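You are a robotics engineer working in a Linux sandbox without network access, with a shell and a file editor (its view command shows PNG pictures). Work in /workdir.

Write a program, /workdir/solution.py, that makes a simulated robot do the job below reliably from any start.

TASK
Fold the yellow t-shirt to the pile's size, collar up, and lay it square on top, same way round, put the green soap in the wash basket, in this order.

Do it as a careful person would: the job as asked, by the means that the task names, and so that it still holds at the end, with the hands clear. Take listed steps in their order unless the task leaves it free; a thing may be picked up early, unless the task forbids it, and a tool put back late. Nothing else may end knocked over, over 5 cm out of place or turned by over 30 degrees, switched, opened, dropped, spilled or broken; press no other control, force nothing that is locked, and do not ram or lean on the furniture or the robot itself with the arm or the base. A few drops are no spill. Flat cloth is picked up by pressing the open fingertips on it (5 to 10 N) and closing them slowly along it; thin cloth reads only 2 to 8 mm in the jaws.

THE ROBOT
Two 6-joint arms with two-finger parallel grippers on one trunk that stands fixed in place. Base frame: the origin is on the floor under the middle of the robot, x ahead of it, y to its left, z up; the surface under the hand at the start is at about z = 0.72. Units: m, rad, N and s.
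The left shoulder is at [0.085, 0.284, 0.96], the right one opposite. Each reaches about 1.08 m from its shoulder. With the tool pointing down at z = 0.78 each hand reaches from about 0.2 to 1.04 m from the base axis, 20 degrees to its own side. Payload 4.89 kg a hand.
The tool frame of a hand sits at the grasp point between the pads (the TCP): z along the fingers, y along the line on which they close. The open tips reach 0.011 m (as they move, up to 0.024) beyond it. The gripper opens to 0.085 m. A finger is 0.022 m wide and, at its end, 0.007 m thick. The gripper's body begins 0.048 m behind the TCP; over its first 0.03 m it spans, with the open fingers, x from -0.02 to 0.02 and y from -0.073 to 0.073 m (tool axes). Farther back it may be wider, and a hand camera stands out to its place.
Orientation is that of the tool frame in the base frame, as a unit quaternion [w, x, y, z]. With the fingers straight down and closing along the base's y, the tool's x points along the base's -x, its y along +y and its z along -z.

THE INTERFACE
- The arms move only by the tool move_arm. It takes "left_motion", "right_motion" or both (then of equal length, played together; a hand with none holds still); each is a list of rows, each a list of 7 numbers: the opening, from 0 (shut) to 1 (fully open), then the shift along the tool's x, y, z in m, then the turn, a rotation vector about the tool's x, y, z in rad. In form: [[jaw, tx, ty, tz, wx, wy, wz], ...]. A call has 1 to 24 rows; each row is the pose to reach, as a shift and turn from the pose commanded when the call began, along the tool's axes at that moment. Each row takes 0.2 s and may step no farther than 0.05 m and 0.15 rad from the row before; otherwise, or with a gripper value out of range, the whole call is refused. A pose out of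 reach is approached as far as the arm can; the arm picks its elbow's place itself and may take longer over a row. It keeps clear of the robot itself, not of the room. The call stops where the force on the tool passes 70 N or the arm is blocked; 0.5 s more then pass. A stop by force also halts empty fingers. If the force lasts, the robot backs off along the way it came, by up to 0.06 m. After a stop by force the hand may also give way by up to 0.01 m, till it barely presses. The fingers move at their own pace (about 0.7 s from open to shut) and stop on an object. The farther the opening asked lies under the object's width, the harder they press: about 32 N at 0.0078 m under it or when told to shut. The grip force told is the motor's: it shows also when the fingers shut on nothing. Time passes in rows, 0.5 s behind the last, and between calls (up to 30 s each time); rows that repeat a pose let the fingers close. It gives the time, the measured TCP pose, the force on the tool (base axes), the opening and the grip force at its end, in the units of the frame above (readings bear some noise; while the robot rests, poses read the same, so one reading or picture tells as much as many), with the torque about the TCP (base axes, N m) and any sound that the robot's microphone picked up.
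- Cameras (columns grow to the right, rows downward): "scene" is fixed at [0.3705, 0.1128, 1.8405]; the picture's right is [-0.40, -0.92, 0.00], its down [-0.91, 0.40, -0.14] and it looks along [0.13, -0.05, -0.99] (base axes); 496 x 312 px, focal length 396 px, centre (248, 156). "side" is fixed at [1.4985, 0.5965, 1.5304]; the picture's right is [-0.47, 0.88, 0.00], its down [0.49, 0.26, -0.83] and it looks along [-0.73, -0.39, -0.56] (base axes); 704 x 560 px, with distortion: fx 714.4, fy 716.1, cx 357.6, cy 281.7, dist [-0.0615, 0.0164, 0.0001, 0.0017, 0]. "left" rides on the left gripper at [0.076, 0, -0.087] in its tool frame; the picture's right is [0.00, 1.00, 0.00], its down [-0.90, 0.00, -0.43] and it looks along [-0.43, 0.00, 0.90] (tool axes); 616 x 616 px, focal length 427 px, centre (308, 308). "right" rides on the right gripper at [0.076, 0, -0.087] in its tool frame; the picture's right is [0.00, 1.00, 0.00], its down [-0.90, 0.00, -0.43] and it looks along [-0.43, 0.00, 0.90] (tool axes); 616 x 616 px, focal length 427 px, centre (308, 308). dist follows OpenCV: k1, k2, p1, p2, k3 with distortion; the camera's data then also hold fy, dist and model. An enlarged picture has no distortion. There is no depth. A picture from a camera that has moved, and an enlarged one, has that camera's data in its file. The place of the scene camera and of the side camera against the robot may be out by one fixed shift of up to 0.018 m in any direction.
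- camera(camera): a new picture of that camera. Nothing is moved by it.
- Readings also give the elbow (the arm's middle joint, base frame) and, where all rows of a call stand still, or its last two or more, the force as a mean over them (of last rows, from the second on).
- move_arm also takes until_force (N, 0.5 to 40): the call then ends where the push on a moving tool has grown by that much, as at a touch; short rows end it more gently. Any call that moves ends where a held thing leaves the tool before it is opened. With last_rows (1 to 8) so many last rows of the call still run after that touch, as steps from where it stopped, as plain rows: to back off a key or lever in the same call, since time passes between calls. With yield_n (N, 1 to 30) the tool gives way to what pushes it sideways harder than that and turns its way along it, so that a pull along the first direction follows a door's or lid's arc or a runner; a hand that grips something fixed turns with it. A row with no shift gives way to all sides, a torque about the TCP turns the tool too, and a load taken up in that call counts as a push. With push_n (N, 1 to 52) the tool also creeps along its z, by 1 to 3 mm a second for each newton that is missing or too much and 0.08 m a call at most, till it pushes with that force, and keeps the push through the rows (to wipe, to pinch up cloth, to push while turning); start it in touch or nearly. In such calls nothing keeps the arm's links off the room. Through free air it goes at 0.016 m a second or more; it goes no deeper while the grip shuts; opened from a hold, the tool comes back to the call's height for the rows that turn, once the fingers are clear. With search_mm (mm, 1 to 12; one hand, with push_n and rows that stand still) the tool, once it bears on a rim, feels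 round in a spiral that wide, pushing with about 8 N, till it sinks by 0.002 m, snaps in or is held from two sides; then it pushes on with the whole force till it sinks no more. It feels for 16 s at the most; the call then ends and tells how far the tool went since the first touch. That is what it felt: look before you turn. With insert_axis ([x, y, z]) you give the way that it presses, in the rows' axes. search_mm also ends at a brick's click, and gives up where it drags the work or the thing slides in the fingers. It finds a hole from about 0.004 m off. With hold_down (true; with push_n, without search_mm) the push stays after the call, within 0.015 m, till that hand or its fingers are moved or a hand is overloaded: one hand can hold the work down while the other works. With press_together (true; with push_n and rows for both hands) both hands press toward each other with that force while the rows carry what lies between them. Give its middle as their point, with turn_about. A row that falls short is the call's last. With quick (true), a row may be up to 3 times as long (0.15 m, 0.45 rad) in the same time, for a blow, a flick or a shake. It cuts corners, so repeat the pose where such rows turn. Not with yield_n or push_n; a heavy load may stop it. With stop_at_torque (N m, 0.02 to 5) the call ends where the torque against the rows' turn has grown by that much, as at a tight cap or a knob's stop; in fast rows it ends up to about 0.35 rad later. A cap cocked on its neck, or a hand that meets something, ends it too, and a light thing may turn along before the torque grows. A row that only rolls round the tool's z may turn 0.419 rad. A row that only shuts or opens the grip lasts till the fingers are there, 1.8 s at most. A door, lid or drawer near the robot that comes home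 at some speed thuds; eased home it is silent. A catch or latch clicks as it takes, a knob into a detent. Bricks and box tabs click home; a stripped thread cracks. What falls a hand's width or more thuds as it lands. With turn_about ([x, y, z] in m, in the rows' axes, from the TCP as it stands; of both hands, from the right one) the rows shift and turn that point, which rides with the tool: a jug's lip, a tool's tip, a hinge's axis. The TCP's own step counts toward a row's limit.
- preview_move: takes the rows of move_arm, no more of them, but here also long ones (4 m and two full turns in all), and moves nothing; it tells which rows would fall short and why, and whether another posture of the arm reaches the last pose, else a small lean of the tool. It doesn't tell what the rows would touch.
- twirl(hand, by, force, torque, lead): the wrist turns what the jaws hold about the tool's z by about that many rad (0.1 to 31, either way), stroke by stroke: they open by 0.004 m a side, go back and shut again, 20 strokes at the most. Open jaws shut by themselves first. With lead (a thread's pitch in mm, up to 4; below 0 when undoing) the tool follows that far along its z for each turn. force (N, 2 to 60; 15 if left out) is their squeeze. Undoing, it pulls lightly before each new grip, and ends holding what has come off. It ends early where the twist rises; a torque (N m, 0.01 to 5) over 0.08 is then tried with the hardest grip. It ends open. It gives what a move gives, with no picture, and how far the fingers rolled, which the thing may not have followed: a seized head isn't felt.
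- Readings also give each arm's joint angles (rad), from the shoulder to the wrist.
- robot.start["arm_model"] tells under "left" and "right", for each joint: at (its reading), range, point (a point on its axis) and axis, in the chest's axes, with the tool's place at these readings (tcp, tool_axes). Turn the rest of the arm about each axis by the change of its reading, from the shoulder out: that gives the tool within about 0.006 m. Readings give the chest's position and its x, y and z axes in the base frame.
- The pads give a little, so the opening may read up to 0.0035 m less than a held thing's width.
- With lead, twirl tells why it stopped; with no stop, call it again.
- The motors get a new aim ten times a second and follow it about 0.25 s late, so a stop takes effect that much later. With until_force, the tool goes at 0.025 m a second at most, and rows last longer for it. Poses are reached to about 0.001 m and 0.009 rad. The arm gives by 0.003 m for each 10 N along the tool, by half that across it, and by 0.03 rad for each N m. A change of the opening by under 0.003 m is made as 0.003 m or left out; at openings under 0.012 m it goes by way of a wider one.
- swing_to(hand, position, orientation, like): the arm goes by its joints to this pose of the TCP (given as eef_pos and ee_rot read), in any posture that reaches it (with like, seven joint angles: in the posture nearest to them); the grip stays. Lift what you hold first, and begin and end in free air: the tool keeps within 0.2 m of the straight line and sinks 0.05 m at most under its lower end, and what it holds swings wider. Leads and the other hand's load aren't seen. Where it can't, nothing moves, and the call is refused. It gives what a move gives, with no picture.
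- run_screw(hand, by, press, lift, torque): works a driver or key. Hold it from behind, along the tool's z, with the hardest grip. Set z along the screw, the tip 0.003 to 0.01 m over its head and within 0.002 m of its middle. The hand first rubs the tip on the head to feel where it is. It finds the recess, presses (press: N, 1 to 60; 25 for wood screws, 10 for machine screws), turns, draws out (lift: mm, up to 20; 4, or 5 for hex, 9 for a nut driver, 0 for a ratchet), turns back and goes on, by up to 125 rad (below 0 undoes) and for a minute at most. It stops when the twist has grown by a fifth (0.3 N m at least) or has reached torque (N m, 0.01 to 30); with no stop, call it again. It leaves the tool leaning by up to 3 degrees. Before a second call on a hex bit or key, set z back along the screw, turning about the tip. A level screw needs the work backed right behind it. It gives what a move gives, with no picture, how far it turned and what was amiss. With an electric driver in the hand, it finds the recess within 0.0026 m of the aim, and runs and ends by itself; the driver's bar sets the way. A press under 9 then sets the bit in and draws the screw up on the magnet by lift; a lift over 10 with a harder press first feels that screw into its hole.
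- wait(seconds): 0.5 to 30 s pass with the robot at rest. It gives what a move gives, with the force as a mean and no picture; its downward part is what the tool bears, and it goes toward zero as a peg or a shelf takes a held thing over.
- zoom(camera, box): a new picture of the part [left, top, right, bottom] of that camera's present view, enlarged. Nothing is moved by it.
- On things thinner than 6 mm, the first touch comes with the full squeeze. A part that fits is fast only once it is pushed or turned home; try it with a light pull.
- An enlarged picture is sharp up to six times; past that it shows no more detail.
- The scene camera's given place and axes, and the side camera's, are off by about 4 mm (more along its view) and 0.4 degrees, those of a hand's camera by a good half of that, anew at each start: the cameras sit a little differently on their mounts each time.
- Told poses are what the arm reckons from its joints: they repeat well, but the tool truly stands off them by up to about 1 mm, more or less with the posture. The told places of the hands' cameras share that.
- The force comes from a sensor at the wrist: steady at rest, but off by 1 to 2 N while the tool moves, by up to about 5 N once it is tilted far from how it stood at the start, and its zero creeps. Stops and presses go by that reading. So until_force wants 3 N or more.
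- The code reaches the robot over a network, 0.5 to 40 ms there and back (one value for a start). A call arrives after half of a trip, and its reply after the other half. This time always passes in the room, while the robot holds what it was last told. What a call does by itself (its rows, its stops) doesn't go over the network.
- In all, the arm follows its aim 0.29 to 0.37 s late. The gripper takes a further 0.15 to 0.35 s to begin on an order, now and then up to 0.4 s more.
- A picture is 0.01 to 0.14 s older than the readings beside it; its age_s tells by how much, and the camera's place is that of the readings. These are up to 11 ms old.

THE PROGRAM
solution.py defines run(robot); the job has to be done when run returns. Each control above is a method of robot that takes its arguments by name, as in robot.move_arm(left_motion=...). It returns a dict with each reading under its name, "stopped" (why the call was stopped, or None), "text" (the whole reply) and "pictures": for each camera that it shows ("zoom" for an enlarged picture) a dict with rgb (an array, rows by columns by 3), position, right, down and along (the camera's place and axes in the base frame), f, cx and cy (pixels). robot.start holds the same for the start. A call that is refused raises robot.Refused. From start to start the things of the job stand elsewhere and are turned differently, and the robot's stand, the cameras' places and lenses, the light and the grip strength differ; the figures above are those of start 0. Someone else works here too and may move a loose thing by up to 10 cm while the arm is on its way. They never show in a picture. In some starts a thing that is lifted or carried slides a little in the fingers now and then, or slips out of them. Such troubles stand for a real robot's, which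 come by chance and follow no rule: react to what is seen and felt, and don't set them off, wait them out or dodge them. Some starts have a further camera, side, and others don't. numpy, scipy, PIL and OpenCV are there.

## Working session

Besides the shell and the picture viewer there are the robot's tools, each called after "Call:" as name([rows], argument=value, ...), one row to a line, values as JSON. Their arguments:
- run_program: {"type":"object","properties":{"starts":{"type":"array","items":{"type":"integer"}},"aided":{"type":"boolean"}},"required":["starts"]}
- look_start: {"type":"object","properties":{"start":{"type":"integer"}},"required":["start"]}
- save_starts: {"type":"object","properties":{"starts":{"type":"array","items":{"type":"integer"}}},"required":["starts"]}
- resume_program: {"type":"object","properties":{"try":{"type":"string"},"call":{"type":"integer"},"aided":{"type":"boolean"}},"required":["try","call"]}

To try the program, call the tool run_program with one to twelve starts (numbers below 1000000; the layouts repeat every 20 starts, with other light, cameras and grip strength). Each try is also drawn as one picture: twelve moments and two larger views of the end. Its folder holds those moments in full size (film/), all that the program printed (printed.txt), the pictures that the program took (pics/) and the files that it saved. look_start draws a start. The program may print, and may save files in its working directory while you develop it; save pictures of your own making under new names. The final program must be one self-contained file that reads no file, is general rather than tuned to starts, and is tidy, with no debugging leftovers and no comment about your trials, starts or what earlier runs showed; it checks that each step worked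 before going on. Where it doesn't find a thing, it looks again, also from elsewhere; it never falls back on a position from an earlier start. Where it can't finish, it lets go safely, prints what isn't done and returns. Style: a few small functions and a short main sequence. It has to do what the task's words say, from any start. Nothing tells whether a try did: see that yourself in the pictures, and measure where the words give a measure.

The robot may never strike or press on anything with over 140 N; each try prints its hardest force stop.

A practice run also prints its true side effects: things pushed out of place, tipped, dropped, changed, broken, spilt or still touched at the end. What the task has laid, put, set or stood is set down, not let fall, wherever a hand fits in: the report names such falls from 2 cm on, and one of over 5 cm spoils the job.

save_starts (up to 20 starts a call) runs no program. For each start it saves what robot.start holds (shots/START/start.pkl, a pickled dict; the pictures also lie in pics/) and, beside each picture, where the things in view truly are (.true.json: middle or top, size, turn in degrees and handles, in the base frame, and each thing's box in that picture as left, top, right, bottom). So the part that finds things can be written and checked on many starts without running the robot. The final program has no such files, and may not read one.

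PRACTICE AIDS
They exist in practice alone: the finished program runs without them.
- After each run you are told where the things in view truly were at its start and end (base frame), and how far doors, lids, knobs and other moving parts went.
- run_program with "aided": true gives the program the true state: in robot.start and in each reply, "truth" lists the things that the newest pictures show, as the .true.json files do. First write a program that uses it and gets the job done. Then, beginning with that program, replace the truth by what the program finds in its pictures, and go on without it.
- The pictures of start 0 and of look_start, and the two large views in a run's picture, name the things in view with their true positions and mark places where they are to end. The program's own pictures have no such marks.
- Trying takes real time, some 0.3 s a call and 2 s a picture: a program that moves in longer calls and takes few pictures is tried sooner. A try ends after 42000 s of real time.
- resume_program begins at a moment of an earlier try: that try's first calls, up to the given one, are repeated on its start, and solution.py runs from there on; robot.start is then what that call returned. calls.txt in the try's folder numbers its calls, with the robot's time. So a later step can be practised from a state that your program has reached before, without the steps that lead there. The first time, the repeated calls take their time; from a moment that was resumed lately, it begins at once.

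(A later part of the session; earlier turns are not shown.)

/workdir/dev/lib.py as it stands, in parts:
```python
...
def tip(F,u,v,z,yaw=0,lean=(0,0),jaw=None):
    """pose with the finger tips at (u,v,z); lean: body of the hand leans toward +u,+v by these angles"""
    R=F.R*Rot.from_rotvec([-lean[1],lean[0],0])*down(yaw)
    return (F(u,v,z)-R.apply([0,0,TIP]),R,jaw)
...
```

```bash
cd /workdir; ls; ls dev runs; cat dev/lib.py
```

```text
__pycache__
dev
pics
runs
shots
solution.py
start0
dev:
col.py
dry5.py
e1.py
e2.py
e3.py
e4.py
e5.py
fake.py
k2.py
kin.py
lib.py
m_scene0.png
m_scene1.png
m_side0.png
m_side1.png
mo.py
mont.py
o1.py
tr.py
v.png

runs:
002_start0
003_start0
003_start20
003_start40
004_start0
005_start0
005_start100
005_start20
005_start40
005_start60
005_start80
import numpy as np, cv2, time
from scipy.spatial.transform import Rotation as Rot, Slerp
HANDS=('left','right')
def down(yaw=0.0, pitch=0.0, roll=0.0):
    """fingers down, closing along base y at yaw 0. pitch: about tool y, roll: about tool x"""
    return Rot.from_euler('z',yaw)*Rot.from_quat([0,1,0,0])*Rot.from_euler('y',pitch)*Rot.from_euler('x',roll)
class Bot:
    def __init__(s,robot):
        s.r=robot; s.last=robot.start
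        s.jaw={h:min(1.0,s.last[h+'_opening']/0.085) for h in HANDS}
        for h in HANDS:
            if s.last[h+'_gripper_force']>5: s.jaw[h]=0.0
    def pose(s,h):
        q=s.last[h+'_ee_rot']
        return np.array(s.last[h+'_eef_pos']),Rot.from_quat([q[1],q[2],q[3],q[0]])
    def play(s,tracks,**kw):
        n=max(len(t) for t in tracks.values())
        for i in range(0,n,24):
            args={}
            for h,t in tracks.items():
                t=list(t)+[t[-1]]*(n-len(t))
                p0,r0=s.pose(h)
                args[h+'_motion']=[[float(j),*map(float,r0.inv().apply(p-p0)),*map(float,(r0.inv()*r).as_rotvec())] for p,r,j in t[i:i+24]]
                s.jaw[h]=t[i:i+24][-1][2]
            s.last=s.r.move_arm(**args,**kw)
            if s.last['stopped']: 
                print('stopped:',s.last['stopped']); break
        return s.last
    def go(s,goals,step=0.04,turn=0.12,**kw):
        """goals: hand -> list of (pos, rot, jaw) ; None keeps"""
        cur={h:(*s.pose(h),s.jaw[h]) for h in goals}
        goals={h:(g if isinstance(g,list) else [g]) for h,g in goals.items()}
        tracks={h:[] for h in goals}
        for k in range(max(len(g) for g in goals.values())):
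            nxt={}
            for h,g in goals.items():
                w=g[min(k,len(g)-1)]
                nxt[h]=tuple(c if x is None else x for c,x in zip(cur[h],w))
            n=max(max(np.linalg.norm(np.array(nxt[h][0])-cur[h][0])/step,(cur[h][1].inv()*nxt[h][1]).magnitude()/turn) for h in goals)
            n=max(1,int(np.ceil(n)))
            for h in goals:
                p0,r0,j0=cur[h]; p1,r1,j1=nxt[h]; p1=np.array(p1,float); rv=(r0.inv()*r1).as_rotvec()
                tracks[h]+=[(p0+(p1-p0)*i/n,r0*Rot.from_rotvec(rv*i/n),j0+(j1-j0)*i/n) for i in range(1,n+1)]
                cur[h]=(p1,r1,j1)
        return s.play(tracks,**kw)
    def jaws(s,tgt,n=1,hold=0,**kw):
        tr={}
        for h,j in tgt.items():
            p,r=s.pose(h); j0=s.jaw[h]
            tr[h]=[(p,r,j0+(j-j0)*i/n) for i in range(1,n+1)]+[(p,r,j)]*hold
        return s.play(tr,**kw)
    def show(s,tag=''):
        L=s.last
        print(tag,'t=%.1f'%L['time_s'],*['| %s p=%s F=%s o=%.4f g=%.0f'%(h[0],L[h+'_eef_pos'],L[h+'_force'],L[h+'_opening'],L[h+'_gripper_force']) for h in HANDS])
    def cam(s,c): 
        r=s.r.camera(camera=c); s.seen=r
        return r['pictures'][c]
    def zoom(s,c,box): return s.r.zoom(camera=c,box=[int(b) for b in box])['pictures']['zoom']
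    def zoom_at(s,c,P,rad):
        pic=s.r.start['pictures'].get(c) or s.cam(c)
        uv=project(pic,np.array([P]))[0]; d=np.dot(np.array(P)-pic['position'],pic['along']); k=rad*pic['f']/d
        H,W=pic['rgb'].shape[:2]
        return s.zoom(c,[max(0,uv[0]-k),max(0,uv[1]-k),min(W,uv[0]+k),min(H,uv[1]+k)])
def project(pic,P):
    d=np.asarray(P,float)-pic['position']; z=d@pic['along']; x=d@pic['right']/z; y=d@pic['down']/z
    if 'dist' in pic:
        k1,k2,p1,p2,k3=pic['dist']; r2=x*x+y*y; g=1+k1*r2+k2*r2*r2+k3*r2**3
        x,y=x*g+2*p1*x*y+p2*(r2+2*x*x),y*g+p1*(r2+2*y*y)+2*p2*x*y
    return np.stack([pic['cx']+pic['f']*x,pic['cy']+pic.get('fy',pic['f'])*y],-1)
def ortho(pic,z,x0,x1,y0,y1,res=0.001):
    X,Y=np.meshgrid(np.arange(x1,x0,-res),np.arange(y1,y0,-res),indexing='ij')
    uv=project(pic,np.stack([X,Y,np.full_like(X,z)],-1)).astype(np.float32)-0.5
    return cv2.remap(pic['rgb'],uv[...,0],uv[...,1],cv2.INTER_LINEAR)
def save(name,im): cv2.imwrite(name,np.ascontiguousarray(im[...,::-1]))
def thing(robot,name):
    return [t for t in robot.start['truth'] if t['name']==name]
import os,re
def start_no(): return int(re.search(r'start(\d+)',os.getcwd()).group(1))
class Frame:
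    def __init__(s,o,yaw): s.o=np.array([o[0],o[1],0.72]); s.yaw=yaw; s.R=Rot.from_euler('z',yaw)
    def __call__(s,u,v,z=0): return s.o+s.R.apply([u,v,z])
    def inv(s,p): return s.R.inv().apply(np.array(p)-s.o)
def shirt_frame(robot):
    c=np.array(thing(robot,'yellow t-shirt')[0]['own_corners']); d=c[0]-c[1]
    return Frame((c[0]+c[1])/2,np.arctan2(d[1],d[0])-np.pi/2)
TIP=0.024
def tip(F,u,v,z,yaw=0,lean=(0,0),jaw=None):
    """pose with the finger tips at (u,v,z); lean: body of the hand leans toward +u,+v by these angles"""
    R=F.R*Rot.from_rotvec([-lean[1],lean[0],0])*down(yaw)
    return (F(u,v,z)-R.apply([0,0,TIP]),R,jaw)
T0=time.time()
def log(b,tag): b.show('%s w=%.0f'%(tag,time.time()-T0))
def preview(b,poses):
    args={}
    for h in poses[0]:
        p0,r0=b.pose(h)
        args[h+'_motion']=[[0.0 if p[h][2] is None else float(p[h][2]),*map(float,r0.inv().apply(p[h][0]-p0)),*map(float,(r0.inv()*p[h][1]).as_rotvec())] for p in poses]
    return b.r.preview_move(**args)
import builtins
def print(*a,**k):
    if 'start' not in os.getcwd(): return builtins.print(*a,**k)
    with open('log.txt','a') as f: builtins.print(*a,file=f)
def seq(*ps): return {h:[p[h] for p in ps] for h in ps[0]}
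def shirt_truth(b): return [t for t in b.seen['truth'] if t['name']=='yellow t-shirt'][0]
def pile_frame(robot):
    pl=max(thing(robot,'folded yellow t-shirt'),key=lambda t:t['centre'][2]); return Frame(pl['centre'],np.radians(pl['yaw']+90))
def report(b,F,tag):
    t=shirt_truth(b); f=lambda P:[np.round(F.inv(p)*1000).astype(int).tolist() for p in P]
    print('##',tag,'outline',f(t['corners']),'own',f(t['own_corners']),'neck',f([t['neck']]),'top',t['top_z'],t['lies_open'])
    return np.array([F.inv(p) for p in t['corners']]),F.inv(t['neck'])
def pinch(b,hands,steps,N=7):
    tr={h:[(*b.pose(h),j) for j in steps] for h in hands}
    b.play(tr,push_n=N); log(b,'pinched')
def yellow(rgb):
    hsv=cv2.cvtColor(cv2.GaussianBlur(rgb,(3,3),0).astype(np.float32)/255,cv2.COLOR_RGB2HSV)
    return (hsv[...,0]>35.5)&(hsv[...,0]<66)&(hsv[...,1]>0.45)&(hsv[...,2]>0.15)
def blob(pic,F,uc,vc,z=0.006,R=0.33):
    """points (u,v) of the yellow patch nearest (uc,vc)"""
    g=np.arange(-R,R,0.001); U,V=np.meshgrid(uc+g,vc+g,indexing='ij')
    P=F.o+np.stack([U,V,np.full_like(U,z)],-1)@F.R.as_matrix().T
    uv=project(pic,P).astype(np.float32)-0.5
    m=cv2.remap(yellow(pic['rgb']).astype(np.float32),uv[...,0],uv[...,1],cv2.INTER_LINEAR)>0.5
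    m=cv2.morphologyEx(m.astype(np.uint8),cv2.MORPH_OPEN,np.ones((3,3),np.uint8))
    n,lab,st,ce=cv2.connectedComponentsWithStats(m)
    k=min((i for i in range(1,n) if st[i,4]>5000),key=lambda i:np.hypot(*(ce[i]-len(g)/2)))
    return np.stack([U[lab==k],V[lab==k]],-1)
def span(P,axis,at,half=0.01):
    q=P[np.abs(P[:,1-axis]-at)<half,axis]; return np.percentile(q,0.5),np.percentile(q,99.5)
def slow(op,step=0.0036): return list(np.arange(op-step,0.0115,-step)/0.085)+[0,0]
```

```bash
cd /workdir; cat dev/e5.py; cat dev/dry5.py; cat dev/mo.py
```

```text
Q=np.pi/2
def look(b,F,u,v,H,back,tag,hand='right',z=0.006):
    other='left' if hand=='right' else 'right'; s=1 if other=='left' else -1
    b.go({hand:tip(F,u-back+0.076,v,H-0.111,0,jaw=1),other:tip(F,0.2,v+s*0.36,0.3,0,jaw=0.4)},step=0.048,turn=0.14); log(b,'look')
    P=blob(b.cam(hand),F,u,v,z); report(b,F,tag); b.zoom_at('side',F(u,v,0.02),H*0.55)
    u0,u1=P[:,0].min(),P[:,0].max()
    print('## mask u %.0f %.0f'%(u0*1e3,u1*1e3),[tuple(np.round(np.array(span(P,1,x))*1e3).astype(int).tolist()) for x in np.linspace(u0+0.04,u1-0.04,4)])
    return P
def part(b,P,op):
    """spread the hands sideways before they change places"""
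    return {h:(P[h][0]*[1,0,0]+[0,(P['left'][0][1]+P['right'][0][1])/2+(0.14 if h=='left' else -0.14),0.92],P[h][1],op) for h in HANDS}
def under(b,F,s,h,a=0.09,end=0.0,v0=0.0,tilt=0.6):
    far,near=('left','right') if s>0 else ('right','left'); op=0.4
    U={far:0.398,near:0.022}; sg={far:1,near:-1}
    def P(v,z,t=0,st=0,jaw=None): return {h_:tip(F,U[h_]+sg[h_]*st,v0+s*v,z,0,(0,s*t),jaw) for h_ in HANDS}
    b.go(seq(part(b,P(a,0.1),op),P(a,0.06,jaw=op),P(a,0.02,jaw=op),P(a,0.008,jaw=op)),step=0.048,turn=0.14); log(b,'at')
    pinch(b,HANDS,slow(op*0.085))
    ze=0.008+0.012*np.sin(tilt)
    b.go(seq(P(a-0.01,0.025,0,0.002),P(a-h,h,0,0.002),P(a-h,h,0,0.002),P(a+end,ze,tilt,0.002)),step=0.027); log(b,'down')
    b.jaws({h_:0.25 for h_ in HANDS})
    b.go(seq(P(a+end+0.04*np.sin(tilt),ze+0.04,tilt),P(a+end,0.12,0),part(b,P(a,0.1),op)),step=0.048,turn=0.14); log(b,'off')
def pair(Fr,vc,hv,ll=0.0,jaw=None):
    return lambda u,z,t=0:{'left':tip(Fr,u,vc+hv,z,-Q,(t,ll),jaw),'right':tip(Fr,u,vc-hv,z,Q,(t,-ll),jaw)}
def flip_hem(b,F,drag):
    P=pair(F,0,0.137,jaw=0.36)
    b.go(seq(P(0.023,0.1),P(0.023,0.03),P(0.023,0.008)),step=0.048,turn=0.14); log(b,'at')
    pinch(b,HANDS,slow(0.0306)); P=pair(F,0,0.139)
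    u0=0.0
    b.go(seq(P(0.03,0.03),P(0.10,0.2),P(0.05,0.4),P(u0,0.445)),step=0.04); log(b,'top'); b.zoom_at('side',F(0.05,0,0.2),0.33)
    b.go(seq(P(u0+0.04,0.385),P(u0+0.25,0.18,0.3)),step=0.03); b.zoom_at('side',F(0.2,0,0.1),0.3)
    e=u0+0.42+drag
    b.go(seq(P(u0+0.4,0.035,0.4),P(e,0.014,0.4)),step=0.035); log(b,'down')
    b.jaws({h:0.3 for h in HANDS}); b.go(seq(P(e+0.02,0.06,0.4),P(e-0.05,0.18,0)),step=0.048); log(b,'off')
def flip_sh(b,F,hv):
    up=0.42-0.46*(hv-0.095)-0.027
    P=pair(F,0,hv,jaw=0.36)
    b.go(seq(P(up,0.1),P(up,0.03),P(up,0.008)),step=0.048,turn=0.14); log(b,'at')
    pinch(b,HANDS,slow(0.0306)); P=pair(F,0,hv+0.002); L=up-0.012
    b.go(seq(P(up,0.03),P(0.38,0.2,-0.2),P(0.48,L+0.02,-0.5)),step=0.04); log(b,'top'); b.zoom_at('side',F(0.45,0,0.2),0.33)
    b.go(seq(P(0.44,L-0.04,-0.5),P(0.25,0.16,-0.4)),step=0.03); b.zoom_at('side',F(0.3,0,0.1),0.3)
    b.go(seq(P(0.12,0.035,-0.3),P(0.08,0.014,-0.2)),step=0.035); log(b,'down')
    b.jaws({h:0.3 for h in HANDS}); b.go(seq(P(0.07,0.06,-0.2),P(0.1,0.18,0)),step=0.048); log(b,'off')
def over(b,H,s,hem,slv,a):
    """H: frame with origin at the hem's middle, u to +x. hem, slv: the corner and the sleeve tip (u,v); a: where the edge is to be"""
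    far,near=('left','right') if s>0 else ('right','left'); op=0.36
    A={far:np.array([hem[0]-0.02,hem[1]-s*0.024]),near:np.array([slv[0]+0.024,slv[1]-s*0.04])}
    B={h:2*(a+s*0.009+s*0.008)-A[h][1]+s*0.013 for h in HANDS}
    def P(f,dz=0,jaw=None,t=0):
        o={}
        for h in HANDS:
            r=abs(A[h][1]-B[h])/2; v=A[h][1]+(B[h]-A[h][1])*(1-np.cos(np.pi*f))/2
            o[h]=tip(H,A[h][0],v,dz+0.8*r*np.sin(np.pi*f),0,(0,-s*t),jaw)
        return o
    b.go(seq(part(b,P(0),op),P(0,0.07,op),P(0,0.025,op),P(0,0.008,op)),step=0.048,turn=0.14); log(b,'at')
    pinch(b,HANDS,slow(0.0306))
    b.go(seq(*[P(f,0.016,t=0.3*f) for f in np.linspace(0.1,1,12)]),step=0.04); log(b,'down'); b.zoom_at('side',H(-0.22,0,0.02),0.28)
    b.jaws({h:0.3 for h in HANDS}); b.go(seq(P(1,0.05,t=0.3),P(1,0.12),part(b,P(1),op)),step=0.048,turn=0.14); log(b,'off')
def half(b,H,M,collar):
    u0,u1=M[:,0].min(),span(M,0,M[:,1].mean(),0.06)[1]; d=1 if collar else -1
    va,vb=span(M,1,u0+0.06 if collar else u1-0.03); vc=(va+vb)/2; hv=(vb-va)/2-0.024
    edge=np.mean([span(M,0,vc+k*hv,0.005)[0 if collar else 1] for k in (-1,1)]); up=edge+d*0.027
    P=pair(H,vc,hv,0.05,0.45)
    b.go(seq(P(up,0.1),P(up,0.04),P(up,0.014)),step=0.048,turn=0.14); log(b,'at')
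    pinch(b,HANDS,slow(0.038),9)
    va,vb=span(M,1,u1-0.05 if collar else u0+0.06); vc2=(va+vb)/2
    end=(u1-0.04 if collar else u0+0.06); r=abs(end-up)/2
    b.go(seq(*[pair(H,vc+(vc2-vc)*f,hv+0.001,0.05)(up+(end-up)*(1-np.cos(np.pi*f))/2,0.012+0.014*f+0.8*r*np.sin(np.pi*f),d*0.3*f) for f in np.linspace(0.06,1,20)]),step=0.045); log(b,'down')
    b.zoom_at('side',H(end-d*0.08,vc,0.03),0.2)
    P=pair(H,vc2,hv,0.05); b.jaws({h:0.4 for h in HANDS}); b.go(seq(P(end+d*0.015,0.07,d*0.3),P(end,0.16)),step=0.048); log(b,'off')
    return end-d*0.08,vc2
def midline(b,F,M,inb,ll,op):
    uf=M[:,0].max()-0.238; va,vb=span(M,1,uf); vc=(va+vb)/2; hv=(vb-va)/2-inb
    P=pair(F,vc,hv,ll,op/0.085)
    b.go(seq(pair(F,vc,0.12,ll,op/0.085)(uf,0.15),P(uf,0.04),P(uf,0.012)),step=0.048,turn=0.14); log(b,'at')
    pinch(b,HANDS,slow(op),10); P=pair(F,vc,hv+0.001,ll)
    b.go(seq(P(uf+0.01,0.03),P(uf+0.21,0.215)),step=0.035); log(b,'top'); b.zoom_at('side',F(0.4,0,0.11),0.2)
    b.go(seq(P(uf+0.16,0.17),P(uf,0.02,-0.4)),step=0.03); log(b,'down')
    b.jaws({h:0.4 for h in HANDS}); b.go(seq(P(uf-0.02,0.07,-0.4),P(uf,0.16)),step=0.048); log(b,'off')
    return uf+0.11,vc
def one_hand(b,H,M,G,op,inb,tilt=0.0,du=0.0,turn=False):
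    um=(M[:,0].min()+M[:,0].max())/2+du; va,vb=span(M,1,um); v=va+inb; y0=np.pi if turn else 0
    P=lambda v,z,t=0,jaw=None,y=y0:{'right':tip(H,um,v,z,y,(0,-t),jaw)}
    if turn: b.go(P(v,0.2,0,op/0.085,Q),turn=0.14)
    b.go(seq(P(v,0.1,tilt,op/0.085),P(v,0.045,tilt),P(v,0.02,tilt)),step=0.048,turn=0.14); log(b,'at')
    pinch(b,['right'],slow(op),10); b.cam('right'); L=vb-v-0.015
    b.go(seq(P(v+0.01,0.04),P(v+0.13,0.15),P(v+0.15,L+0.07),*([P(v+0.1,L+0.07,y=Q),P(v,L+0.07,y=0)] if turn else [])),step=0.035,turn=0.14); log(b,'top')
    e=-0.0945+inb-0.005; top=0.042; R=lambda v,z,t=0:{'right':tip(G,du,v,z,0,(0,-t))}
    b.go(R(e+L+0.03,top+L+0.025),step=0.04); b.zoom_at('side',G(0,0.05,0.12),0.2)
    b.go(seq(R(e+L+0.03,top+L-0.03),R(e+L-0.03,top+L-0.03),R(e,top+0.022,0.3)),step=0.025); log(b,'down'); b.zoom_at('side',G(0,0,0.05),0.17)
    b.jaws({'right':op/0.085}); b.go(seq(R(e-0.02,top+0.08,0.3),R(e,top+0.16)),step=0.04); log(b,'off')
def two_hand(b,H,M,G,op,inb,tilt=None):
    um=(M[:,0].min()+M[:,0].max())/2; va,vb=span(M,1,um); vc=(va+vb)/2; hv=(vb-va)/2-inb; S={'left':1,'right':-1}
    P=lambda h,v,z,t=0,jaw=None,Fr=H,u=um,c=vc:tip(Fr,u,c+S[h]*v,z,0,(0,S[h]*t),jaw)
    both=lambda *a,**k:{h:P(h,*a,**k) for h in HANDS}
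    if tilt is None:
        b.go({'left':[P('left',hv+0.15,0.15,0.3,op/0.085)],'right':[P('right',hv,0.1,0,op/0.085),P('right',hv,0.045),P('right',hv,0.02)]},step=0.048,turn=0.14); log(b,'at')
        pinch(b,['right'],slow(op),10); b.cam('right')
        b.go({'right':[P('right',hv,0.025,0.7)],'left':[P('left',hv+0.1,0.1,0.1),P('left',hv,0.06),P('left',hv,0.02)]},step=0.048,turn=0.14); log(b,'at')
        pinch(b,['left'],slow(op),10); b.cam('left')
    else:
        b.go(seq(both(hv+0.06,0.15,tilt,op/0.085),both(hv,0.05),both(hv,0.025,tilt)),step=0.048,turn=0.14) if 0 else b.go(seq(both(hv+0.06,0.15,tilt,op/0.085),both(hv,0.05,tilt),both(hv,0.025,tilt)),step=0.048,turn=0.14); log(b,'at')
        pinch(b,HANDS,slow(op),8); b.cam('right'); b.cam('left')
    k=hv-0.02; K=dict(Fr=G,u=0,c=0)
    b.go(seq(both(hv-0.005,0.035,0.6),both(k,0.07,0.6),both(k,0.17,0.6)),step=0.025); log(b,'top')
    b.go(both(k,0.17,0.6,**K),step=0.035); b.zoom_at('side',G(0,0,0.1),0.2)
    b.go(seq(both(k,0.042+0.05,0.6,**K),both(hv,0.042+0.025,0.45,**K)),step=0.02); log(b,'down'); b.zoom_at('side',G(0,0,0.05),0.17)
    b.jaws({h:0.4 for h in HANDS}); b.go(seq(both(hv+0.025,0.042+0.07,0.45,**K),both(hv+0.08,0.042+0.16,0.3,**K)),step=0.04); log(b,'off')
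def run(robot):
    b=Bot(robot); F=shirt_frame(robot); G=pile_frame(robot); n=start_no()//20
    if n<9:
        if n in (4,5): flip_sh(b,F,[0.12,0.16][n-4])
        else: flip_hem(b,F,0.08 if n in (2,3,6) else 0.04)
        b.go({'left':tip(F,0.25,0.3,0.35,0,jaw=0.4),'right':tip(F,0.25,-0.3,0.35,0,jaw=0.4)},step=0.048,turn=0.14)
        b.zoom_at('scene',F(0.22,0,0),0.3); b.cam('scene'); report(b,F,'flip')
        c=np.array(shirt_truth(b)['own_corners']); d=c[0]-c[1]; H=Frame((c[0]+c[1])/2,np.arctan2(d[1],d[0])-Q); c=[H.inv(p) for p in c]
        w=0.172 if n in (8,3) else 0.185
        over(b,H,1,c[0],c[3],w/2)
        b.zoom_at('scene',F(0.22,0,0),0.3); b.cam('scene'); o,_=report(b,H,'flap1'); c=[H.inv(p) for p in shirt_truth(b)['own_corners']]
        over(b,H,-1,c[1],c[2],c[1][1]+0.1665-w/2)
        M=look(b,H,-0.225,0,0.47,0.18,'strip')
        u,v=half(b,H,M,n not in (2,5))
    else:
        H=F
        under(b,F,1,0.18,end=0.01); under(b,F,-1,0.16,v0=0.02)
        M=look(b,F,0.225,0.01,0.47,0.18,'strip')
        u,v=midline(b,F,M,*[(0.022,0.0,0.055),(0.04,0.14,0.06),(0.028,0.04,0.07)][n-9])
    M=look(b,H,u,v,0.36,0.09,'packet',z=0.012)
    if n in (0,4,9): two_hand(b,H,M,G,0.055,0.036)
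    if n in (3,11): two_hand(b,H,M,G,0.065,0.035)
    if n==7: two_hand(b,H,M,G,0.06,0.018,0.25)
    if n in (1,10): one_hand(b,H,M,G,0.055,0.036)
    if n in (2,5): one_hand(b,H,M,G,0.055,0.036,turn=True)
    if n==6: one_hand(b,H,M,G,0.06,0.02,0.14)
    if n==8: one_hand(b,H,M,G,0.07,0.04,du=0.02)
    b.go({'left':tip(F,0.2,0.2,0.3,jaw=1),'right':tip(G,-0.0,0,0.3,jaw=1)},step=0.048,turn=0.14); log(b,'away')
    b.zoom_at('side',G(0,0,0.03),0.17); b.cam('right'); report(b,G,'end')
import sys; sys.path.insert(0,'/workdir/dev')
import fake,numpy as np
src=open('/workdir/solution.py').read()
for n in map(int,sys.argv[1:]):
    g={}; exec(src,g); g['start_no']=lambda:n*20+18; g['print']=lambda *a,**k:None
    def blob(pic,F,u,v,z=0):
        L=0.225 if abs(abs(u)-0.225)<1e-6 else 0.115; U,V=np.meshgrid(np.arange(-L,L,0.002)+u,np.arange(-0.093,0.093,0.002)+v); return np.stack([U.ravel(),V.ravel()],-1)
    g['blob']=blob; R=fake.Fake(18)
    t=[t for t in R.start['truth'] if 'own_corners' in t][0]; t2=dict(t); t2['own_corners']=[[0.81,0.197,0.72],[0.81,-0.136,0.72],[0.464,-0.222,0.72],[0.464,0.282,0.72]]
    g['shirt_truth']=lambda b:t2
    print('variant',n); g['run'](R); print('  t=',R.st['time_s'])
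import sys,glob,cv2,numpy as np,os
# usage: mo.py ncol width  run:idx,idx ...   (idx = position among the program's pictures, 000_* left out)
nc=int(sys.argv[1]); w=int(sys.argv[2]); h=int(w*0.8); ims=[]
for a in sys.argv[3:]:
    run,idx=a.split(':'); fs=[f for f in sorted(glob.glob(f'/workdir/runs/{run}/pics/*.png')) if not os.path.basename(f).startswith('000')]
    for i in idx.split(','):
        try: f=fs[int(i)] if i.lstrip('-').isdigit() else f'/workdir/runs/{run}/{i}'
        except IndexError: f=None
        im=np.zeros((h,w,3),np.uint8)
        if f and os.path.exists(f):
            r=cv2.imread(f)
            if r.shape[:2]==(616,616): r=r[:493]
            k=min(w/r.shape[1],h/r.shape[0]); r=cv2.resize(r,None,fx=k,fy=k,interpolation=cv2.INTER_AREA); im[:r.shape[0],:r.shape[1]]=r[:h,:w]
            cv2.putText(im,run.split('start')[1]+':'+os.path.basename(f)[:-4],(3,14),0,0.5,(0,0,255),1)
        ims.append(im)
while len(ims)%nc: ims.append(np.zeros((h,w,3),np.uint8))
cv2.imwrite('/workdir/dev/v.png',np.vstack([np.hstack(ims[i:i+nc]) for i in range(0,len(ims),nc)]))
```

```bash
cd /workdir; cat dev/kin.py; cat dev/fake.py
```

```text
import sys; sys.path.insert(0,'/workdir/dev')
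from lib import *
import pickle,json,glob
from scipy.optimize import least_squares
AM=pickle.load(open('/workdir/shots/0/start.pkl','rb'))['arm_model']
IDX=[0,1,3,4,5,6]
def fk(h,q):
    m=AM[h]; R=np.eye(3); t=np.array([0,0,0.96]); pts=[]; axs=[]
    for i,qq in zip(IDX,q):
        p=np.array(m['point'][i]); a=np.array(m['axis'][i]); a=a/np.linalg.norm(a)
        pts.append(R@p+t); axs.append(R@a)
        Ri=cv2.Rodrigues(a*(qq-m['at'][i]))[0]
        t=t+R@(p-Ri@p); R=R@Ri
    return R@np.array(m['tcp'])+t,R@np.array(m['tool_axes']).T,pts,axs
def ik(h,p,R,q0=None):
    m=AM[h]; lo,hi=np.array([m['range'][i] for i in IDX]).T
    q0=np.array([m['at'][i] for i in IDX]) if q0 is None else q0
    Rm=R.as_matrix()
    def f(q):
        a,b,_,_=fk(h,q); return np.r_[a-p,0.3*cv2.Rodrigues(b@Rm.T)[0].ravel()]
    r=least_squares(f,np.clip(q0,lo+1e-3,hi-1e-3),bounds=(lo,hi),xtol=1e-6,ftol=1e-6,max_nfev=60)
    return r.x,np.linalg.norm(r.fun)
def caps(h,q):
    p,R,P,A=fk(h,q); s=1 if h=='left' else -1
    lat=A[1]*s  # outward
    z=R[:,2]
    return {'base':(P[0]-[0,0,0.16],P[0]+[0,0,0.02],0.065),'sh':(P[0],P[1],0.06),'upper':(P[1],P[2]-lat*0.131,0.055),'elb':(P[2]-lat*0.131,P[2],0.055),
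      'fore':(P[2],P[3],0.042),'w1':(P[3],P[4],0.042),'w2':(P[4],P[5]+z*-0.1,0.042),'w3':(P[5]-z*0.12,p-z*0.09,0.042),
      'cam':(p-z*0.087,p-z*0.087+R[:,0]*0.076,0.02),'fing':(p-z*0.065-R[:,1]*0.04,p-z*0.065+R[:,1]*0.04,0.02)}
def segd(a,b,c,d):
    t=np.linspace(0,1,12)[:,None]; P=a+(b-a)*t; e=d-c; u=np.clip((P-c)@e/(e@e+1e-12),0,1)
    return np.linalg.norm(P-(c+u[:,None]*e),axis=1).min()
def clear(ql,qr):
    L,Rr=caps('left',ql),caps('right',qr)
    return min((segd(*a[:2],*b[:2])-a[2]-b[2],i,j) for i,a in L.items() for j,b in Rr.items())
def selfclear(h,q):
    C=caps(h,q)
    return min((segd(*C[i][:2],*C[j][:2])-C[i][2]-C[j][2],i,j) for i in ('base','sh','upper') for j in ('w1','w2','w3','cam','fing'))
def layout(s):
    T={}
    for f in sorted(glob.glob(f'/workdir/shots/{s}/pics/*.true.json')):
        for t in json.load(open(f))['things']:
            if 'centre' in t and (t['name'] not in T or t['centre'][2]>T[t['name']]['centre'][2]): T[t['name']]=t
    c=np.array(T['yellow t-shirt']['own_corners']); d=c[0]-c[1]
    pl=T['folded yellow t-shirt']
    return Frame((c[0]+c[1])/2,np.arctan2(d[1],d[0])-np.pi/2),Frame(pl['centre'],np.radians(pl['yaw']+90)),T
def check(ps):
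    ql,el=ik('left',*ps['left'][:2]); qr,er=ik('right',*ps['right'][:2]); c=clear(ql,qr); sc=selfclear('right',qr)
    return 'e%3.0f/%2.0f elb%.2f c%4.0f %4s-%-5s s%4.0f'%(el*1e3,er*1e3,ql[2],c[0]*1e3,c[1],c[2],sc[0]*1e3)
if __name__=='__main__':
    print(check({'left':(np.array([0.6093,0.0904,0.8634]),down(-0.018)),'right':(np.array([0.4175,0.0918,0.8593]),down(-0.018))}))
    for s in range(20):
        F,G,T=layout(s); out=[]
        for (u,z,lu) in ((0.125,0.25,-0.6),(-0.115,0.06,0.0)):
            out.append(check({'left':tip(G,u,0.07,z,-np.pi/2,(lu,0.45)),'right':tip(G,u,-0.07,z,np.pi/2,(lu*0,-0.2))}))
        print('%2d'%s,G.o[:2],'%3.0f'%np.degrees(G.yaw),' | '.join(out))
"""kinematic stand-in for the robot: checks row limits, reach and arm clearance"""
import sys,os; sys.path.insert(0,'/workdir/dev')
import kin,pickle,json,glob,numpy as np
from scipy.spatial.transform import Rotation as Rot
class Refused(Exception): pass
class Fake:
    Refused=Refused
    def __init__(s,n,verbose=True):
        s.start=pickle.load(open(f'/workdir/shots/{n%20}/start.pkl','rb')); T={}
        for f in glob.glob(f'/workdir/shots/{n%20}/pics/*.true.json'):
            for t in json.load(open(f))['things']: t.pop('box',None); T[json.dumps(t)]=t
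        s.start['truth']=list(T.values()); s.st=dict(s.start); s.q={h:np.array(s.st[h+'_joint angles'])[kin.IDX] for h in kin.HANDS}; s.n=0; s.v=verbose
    def pose(s,h):
        q=s.st[h+'_ee_rot']; return np.array(s.st[h+'_eef_pos']),Rot.from_quat([*q[1:],q[0]])
    def move_arm(s,**kw):
        s.n+=1; M={h:kw[h+'_motion'] for h in kin.HANDS if h+'_motion' in kw}; P={h:s.pose(h) for h in M}; N=len(next(iter(M.values()))); worst=(1,); err=(0,)
        assert N<=24
        for h,rows in M.items():
            a=np.vstack([np.zeros(7),rows]); assert len(rows)==N and a[:,0].min()>=0 and a[:,0].max()<=1
            assert np.linalg.norm(np.diff(a[:,1:4],axis=0),axis=1).max()<=0.05,'step'
            R=Rot.from_rotvec(a[:,4:]); assert (R[:-1].inv()*R[1:]).magnitude().max()<=0.15,'turn'
        for i in sorted({*range(1,N,3),N-1}):
            for h,rows in M.items():
                p=P[h][0]+P[h][1].apply(rows[i][1:4]); R=P[h][1]*Rot.from_rotvec(rows[i][4:]); s.q[h],e=kin.ik(h,p,R,s.q[h]); err=max(err,(e,h,np.round(p,2).tolist()))
                x=R.as_quat(); s.st[h+'_eef_pos']=list(np.round(p,4)); s.st[h+'_ee_rot']=[x[3],*x[:3]]; s.st[h+'_opening']=max(0.004,rows[i][0]*0.085)
            worst=min(worst,kin.clear(s.q['left'],s.q['right']))
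        s.st['time_s']+=N*0.2+0.5
        if err[0]>0.002 or worst[0]<0.045: print('  call',s.n,sys._getframe(2).f_back.f_code.co_name,sys._getframe(2).f_back.f_lineno,'err %.0f'%(err[0]*1e3),err[1:] if err[0]>0.002 else '','clear %.0f'%(worst[0]*1e3),worst[1:])
        return dict(s.st)
    def camera(s,camera): return dict(s.st)
    def zoom(s,camera,box): return {'pictures':{'zoom':None}}
```

View /workdir/start0/pics/000_scene.png

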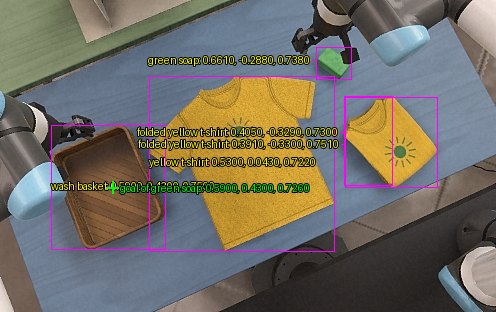

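```bash
cd /workdir; python - <<'E'
s=open('dev/e5.py').read()
s=s.replace("other:tip(F,0.2,v+s*0.36,0.3,0,jaw=0.4)}","other:tip(F,u,v+s*0.36,0.3,0,jaw=0.4)}")
s=s.replace("0.08 if n in (2,3,6) else 0.04","0.06 if n in (2,3,6) else 0.04")
open('dev/e5.py','w').write(s)
E
cat dev/lib.py dev/e5.py > solution.py; (timeout 500 python dev/dry5.py 0 2 4 > /tmp/a.txt 2>&1 &) ; timeout 500 python dev/dry5.py 7 9 10; sleep 5; cat /tmp/a.txt
```

```text
variant 7
  t= 76.89999999999999
variant 9
  t= 69.4
variant 10
  t= 62.800000000000004
variant 0
  t= 82.5
variant 2
  call 7 flip_hem 162 err 4 ('right', [0.83, -0.11, 0.8]) clear 194 ('w3', 'w3')
  t= 84.5
variant 4
  t= 81.3
```

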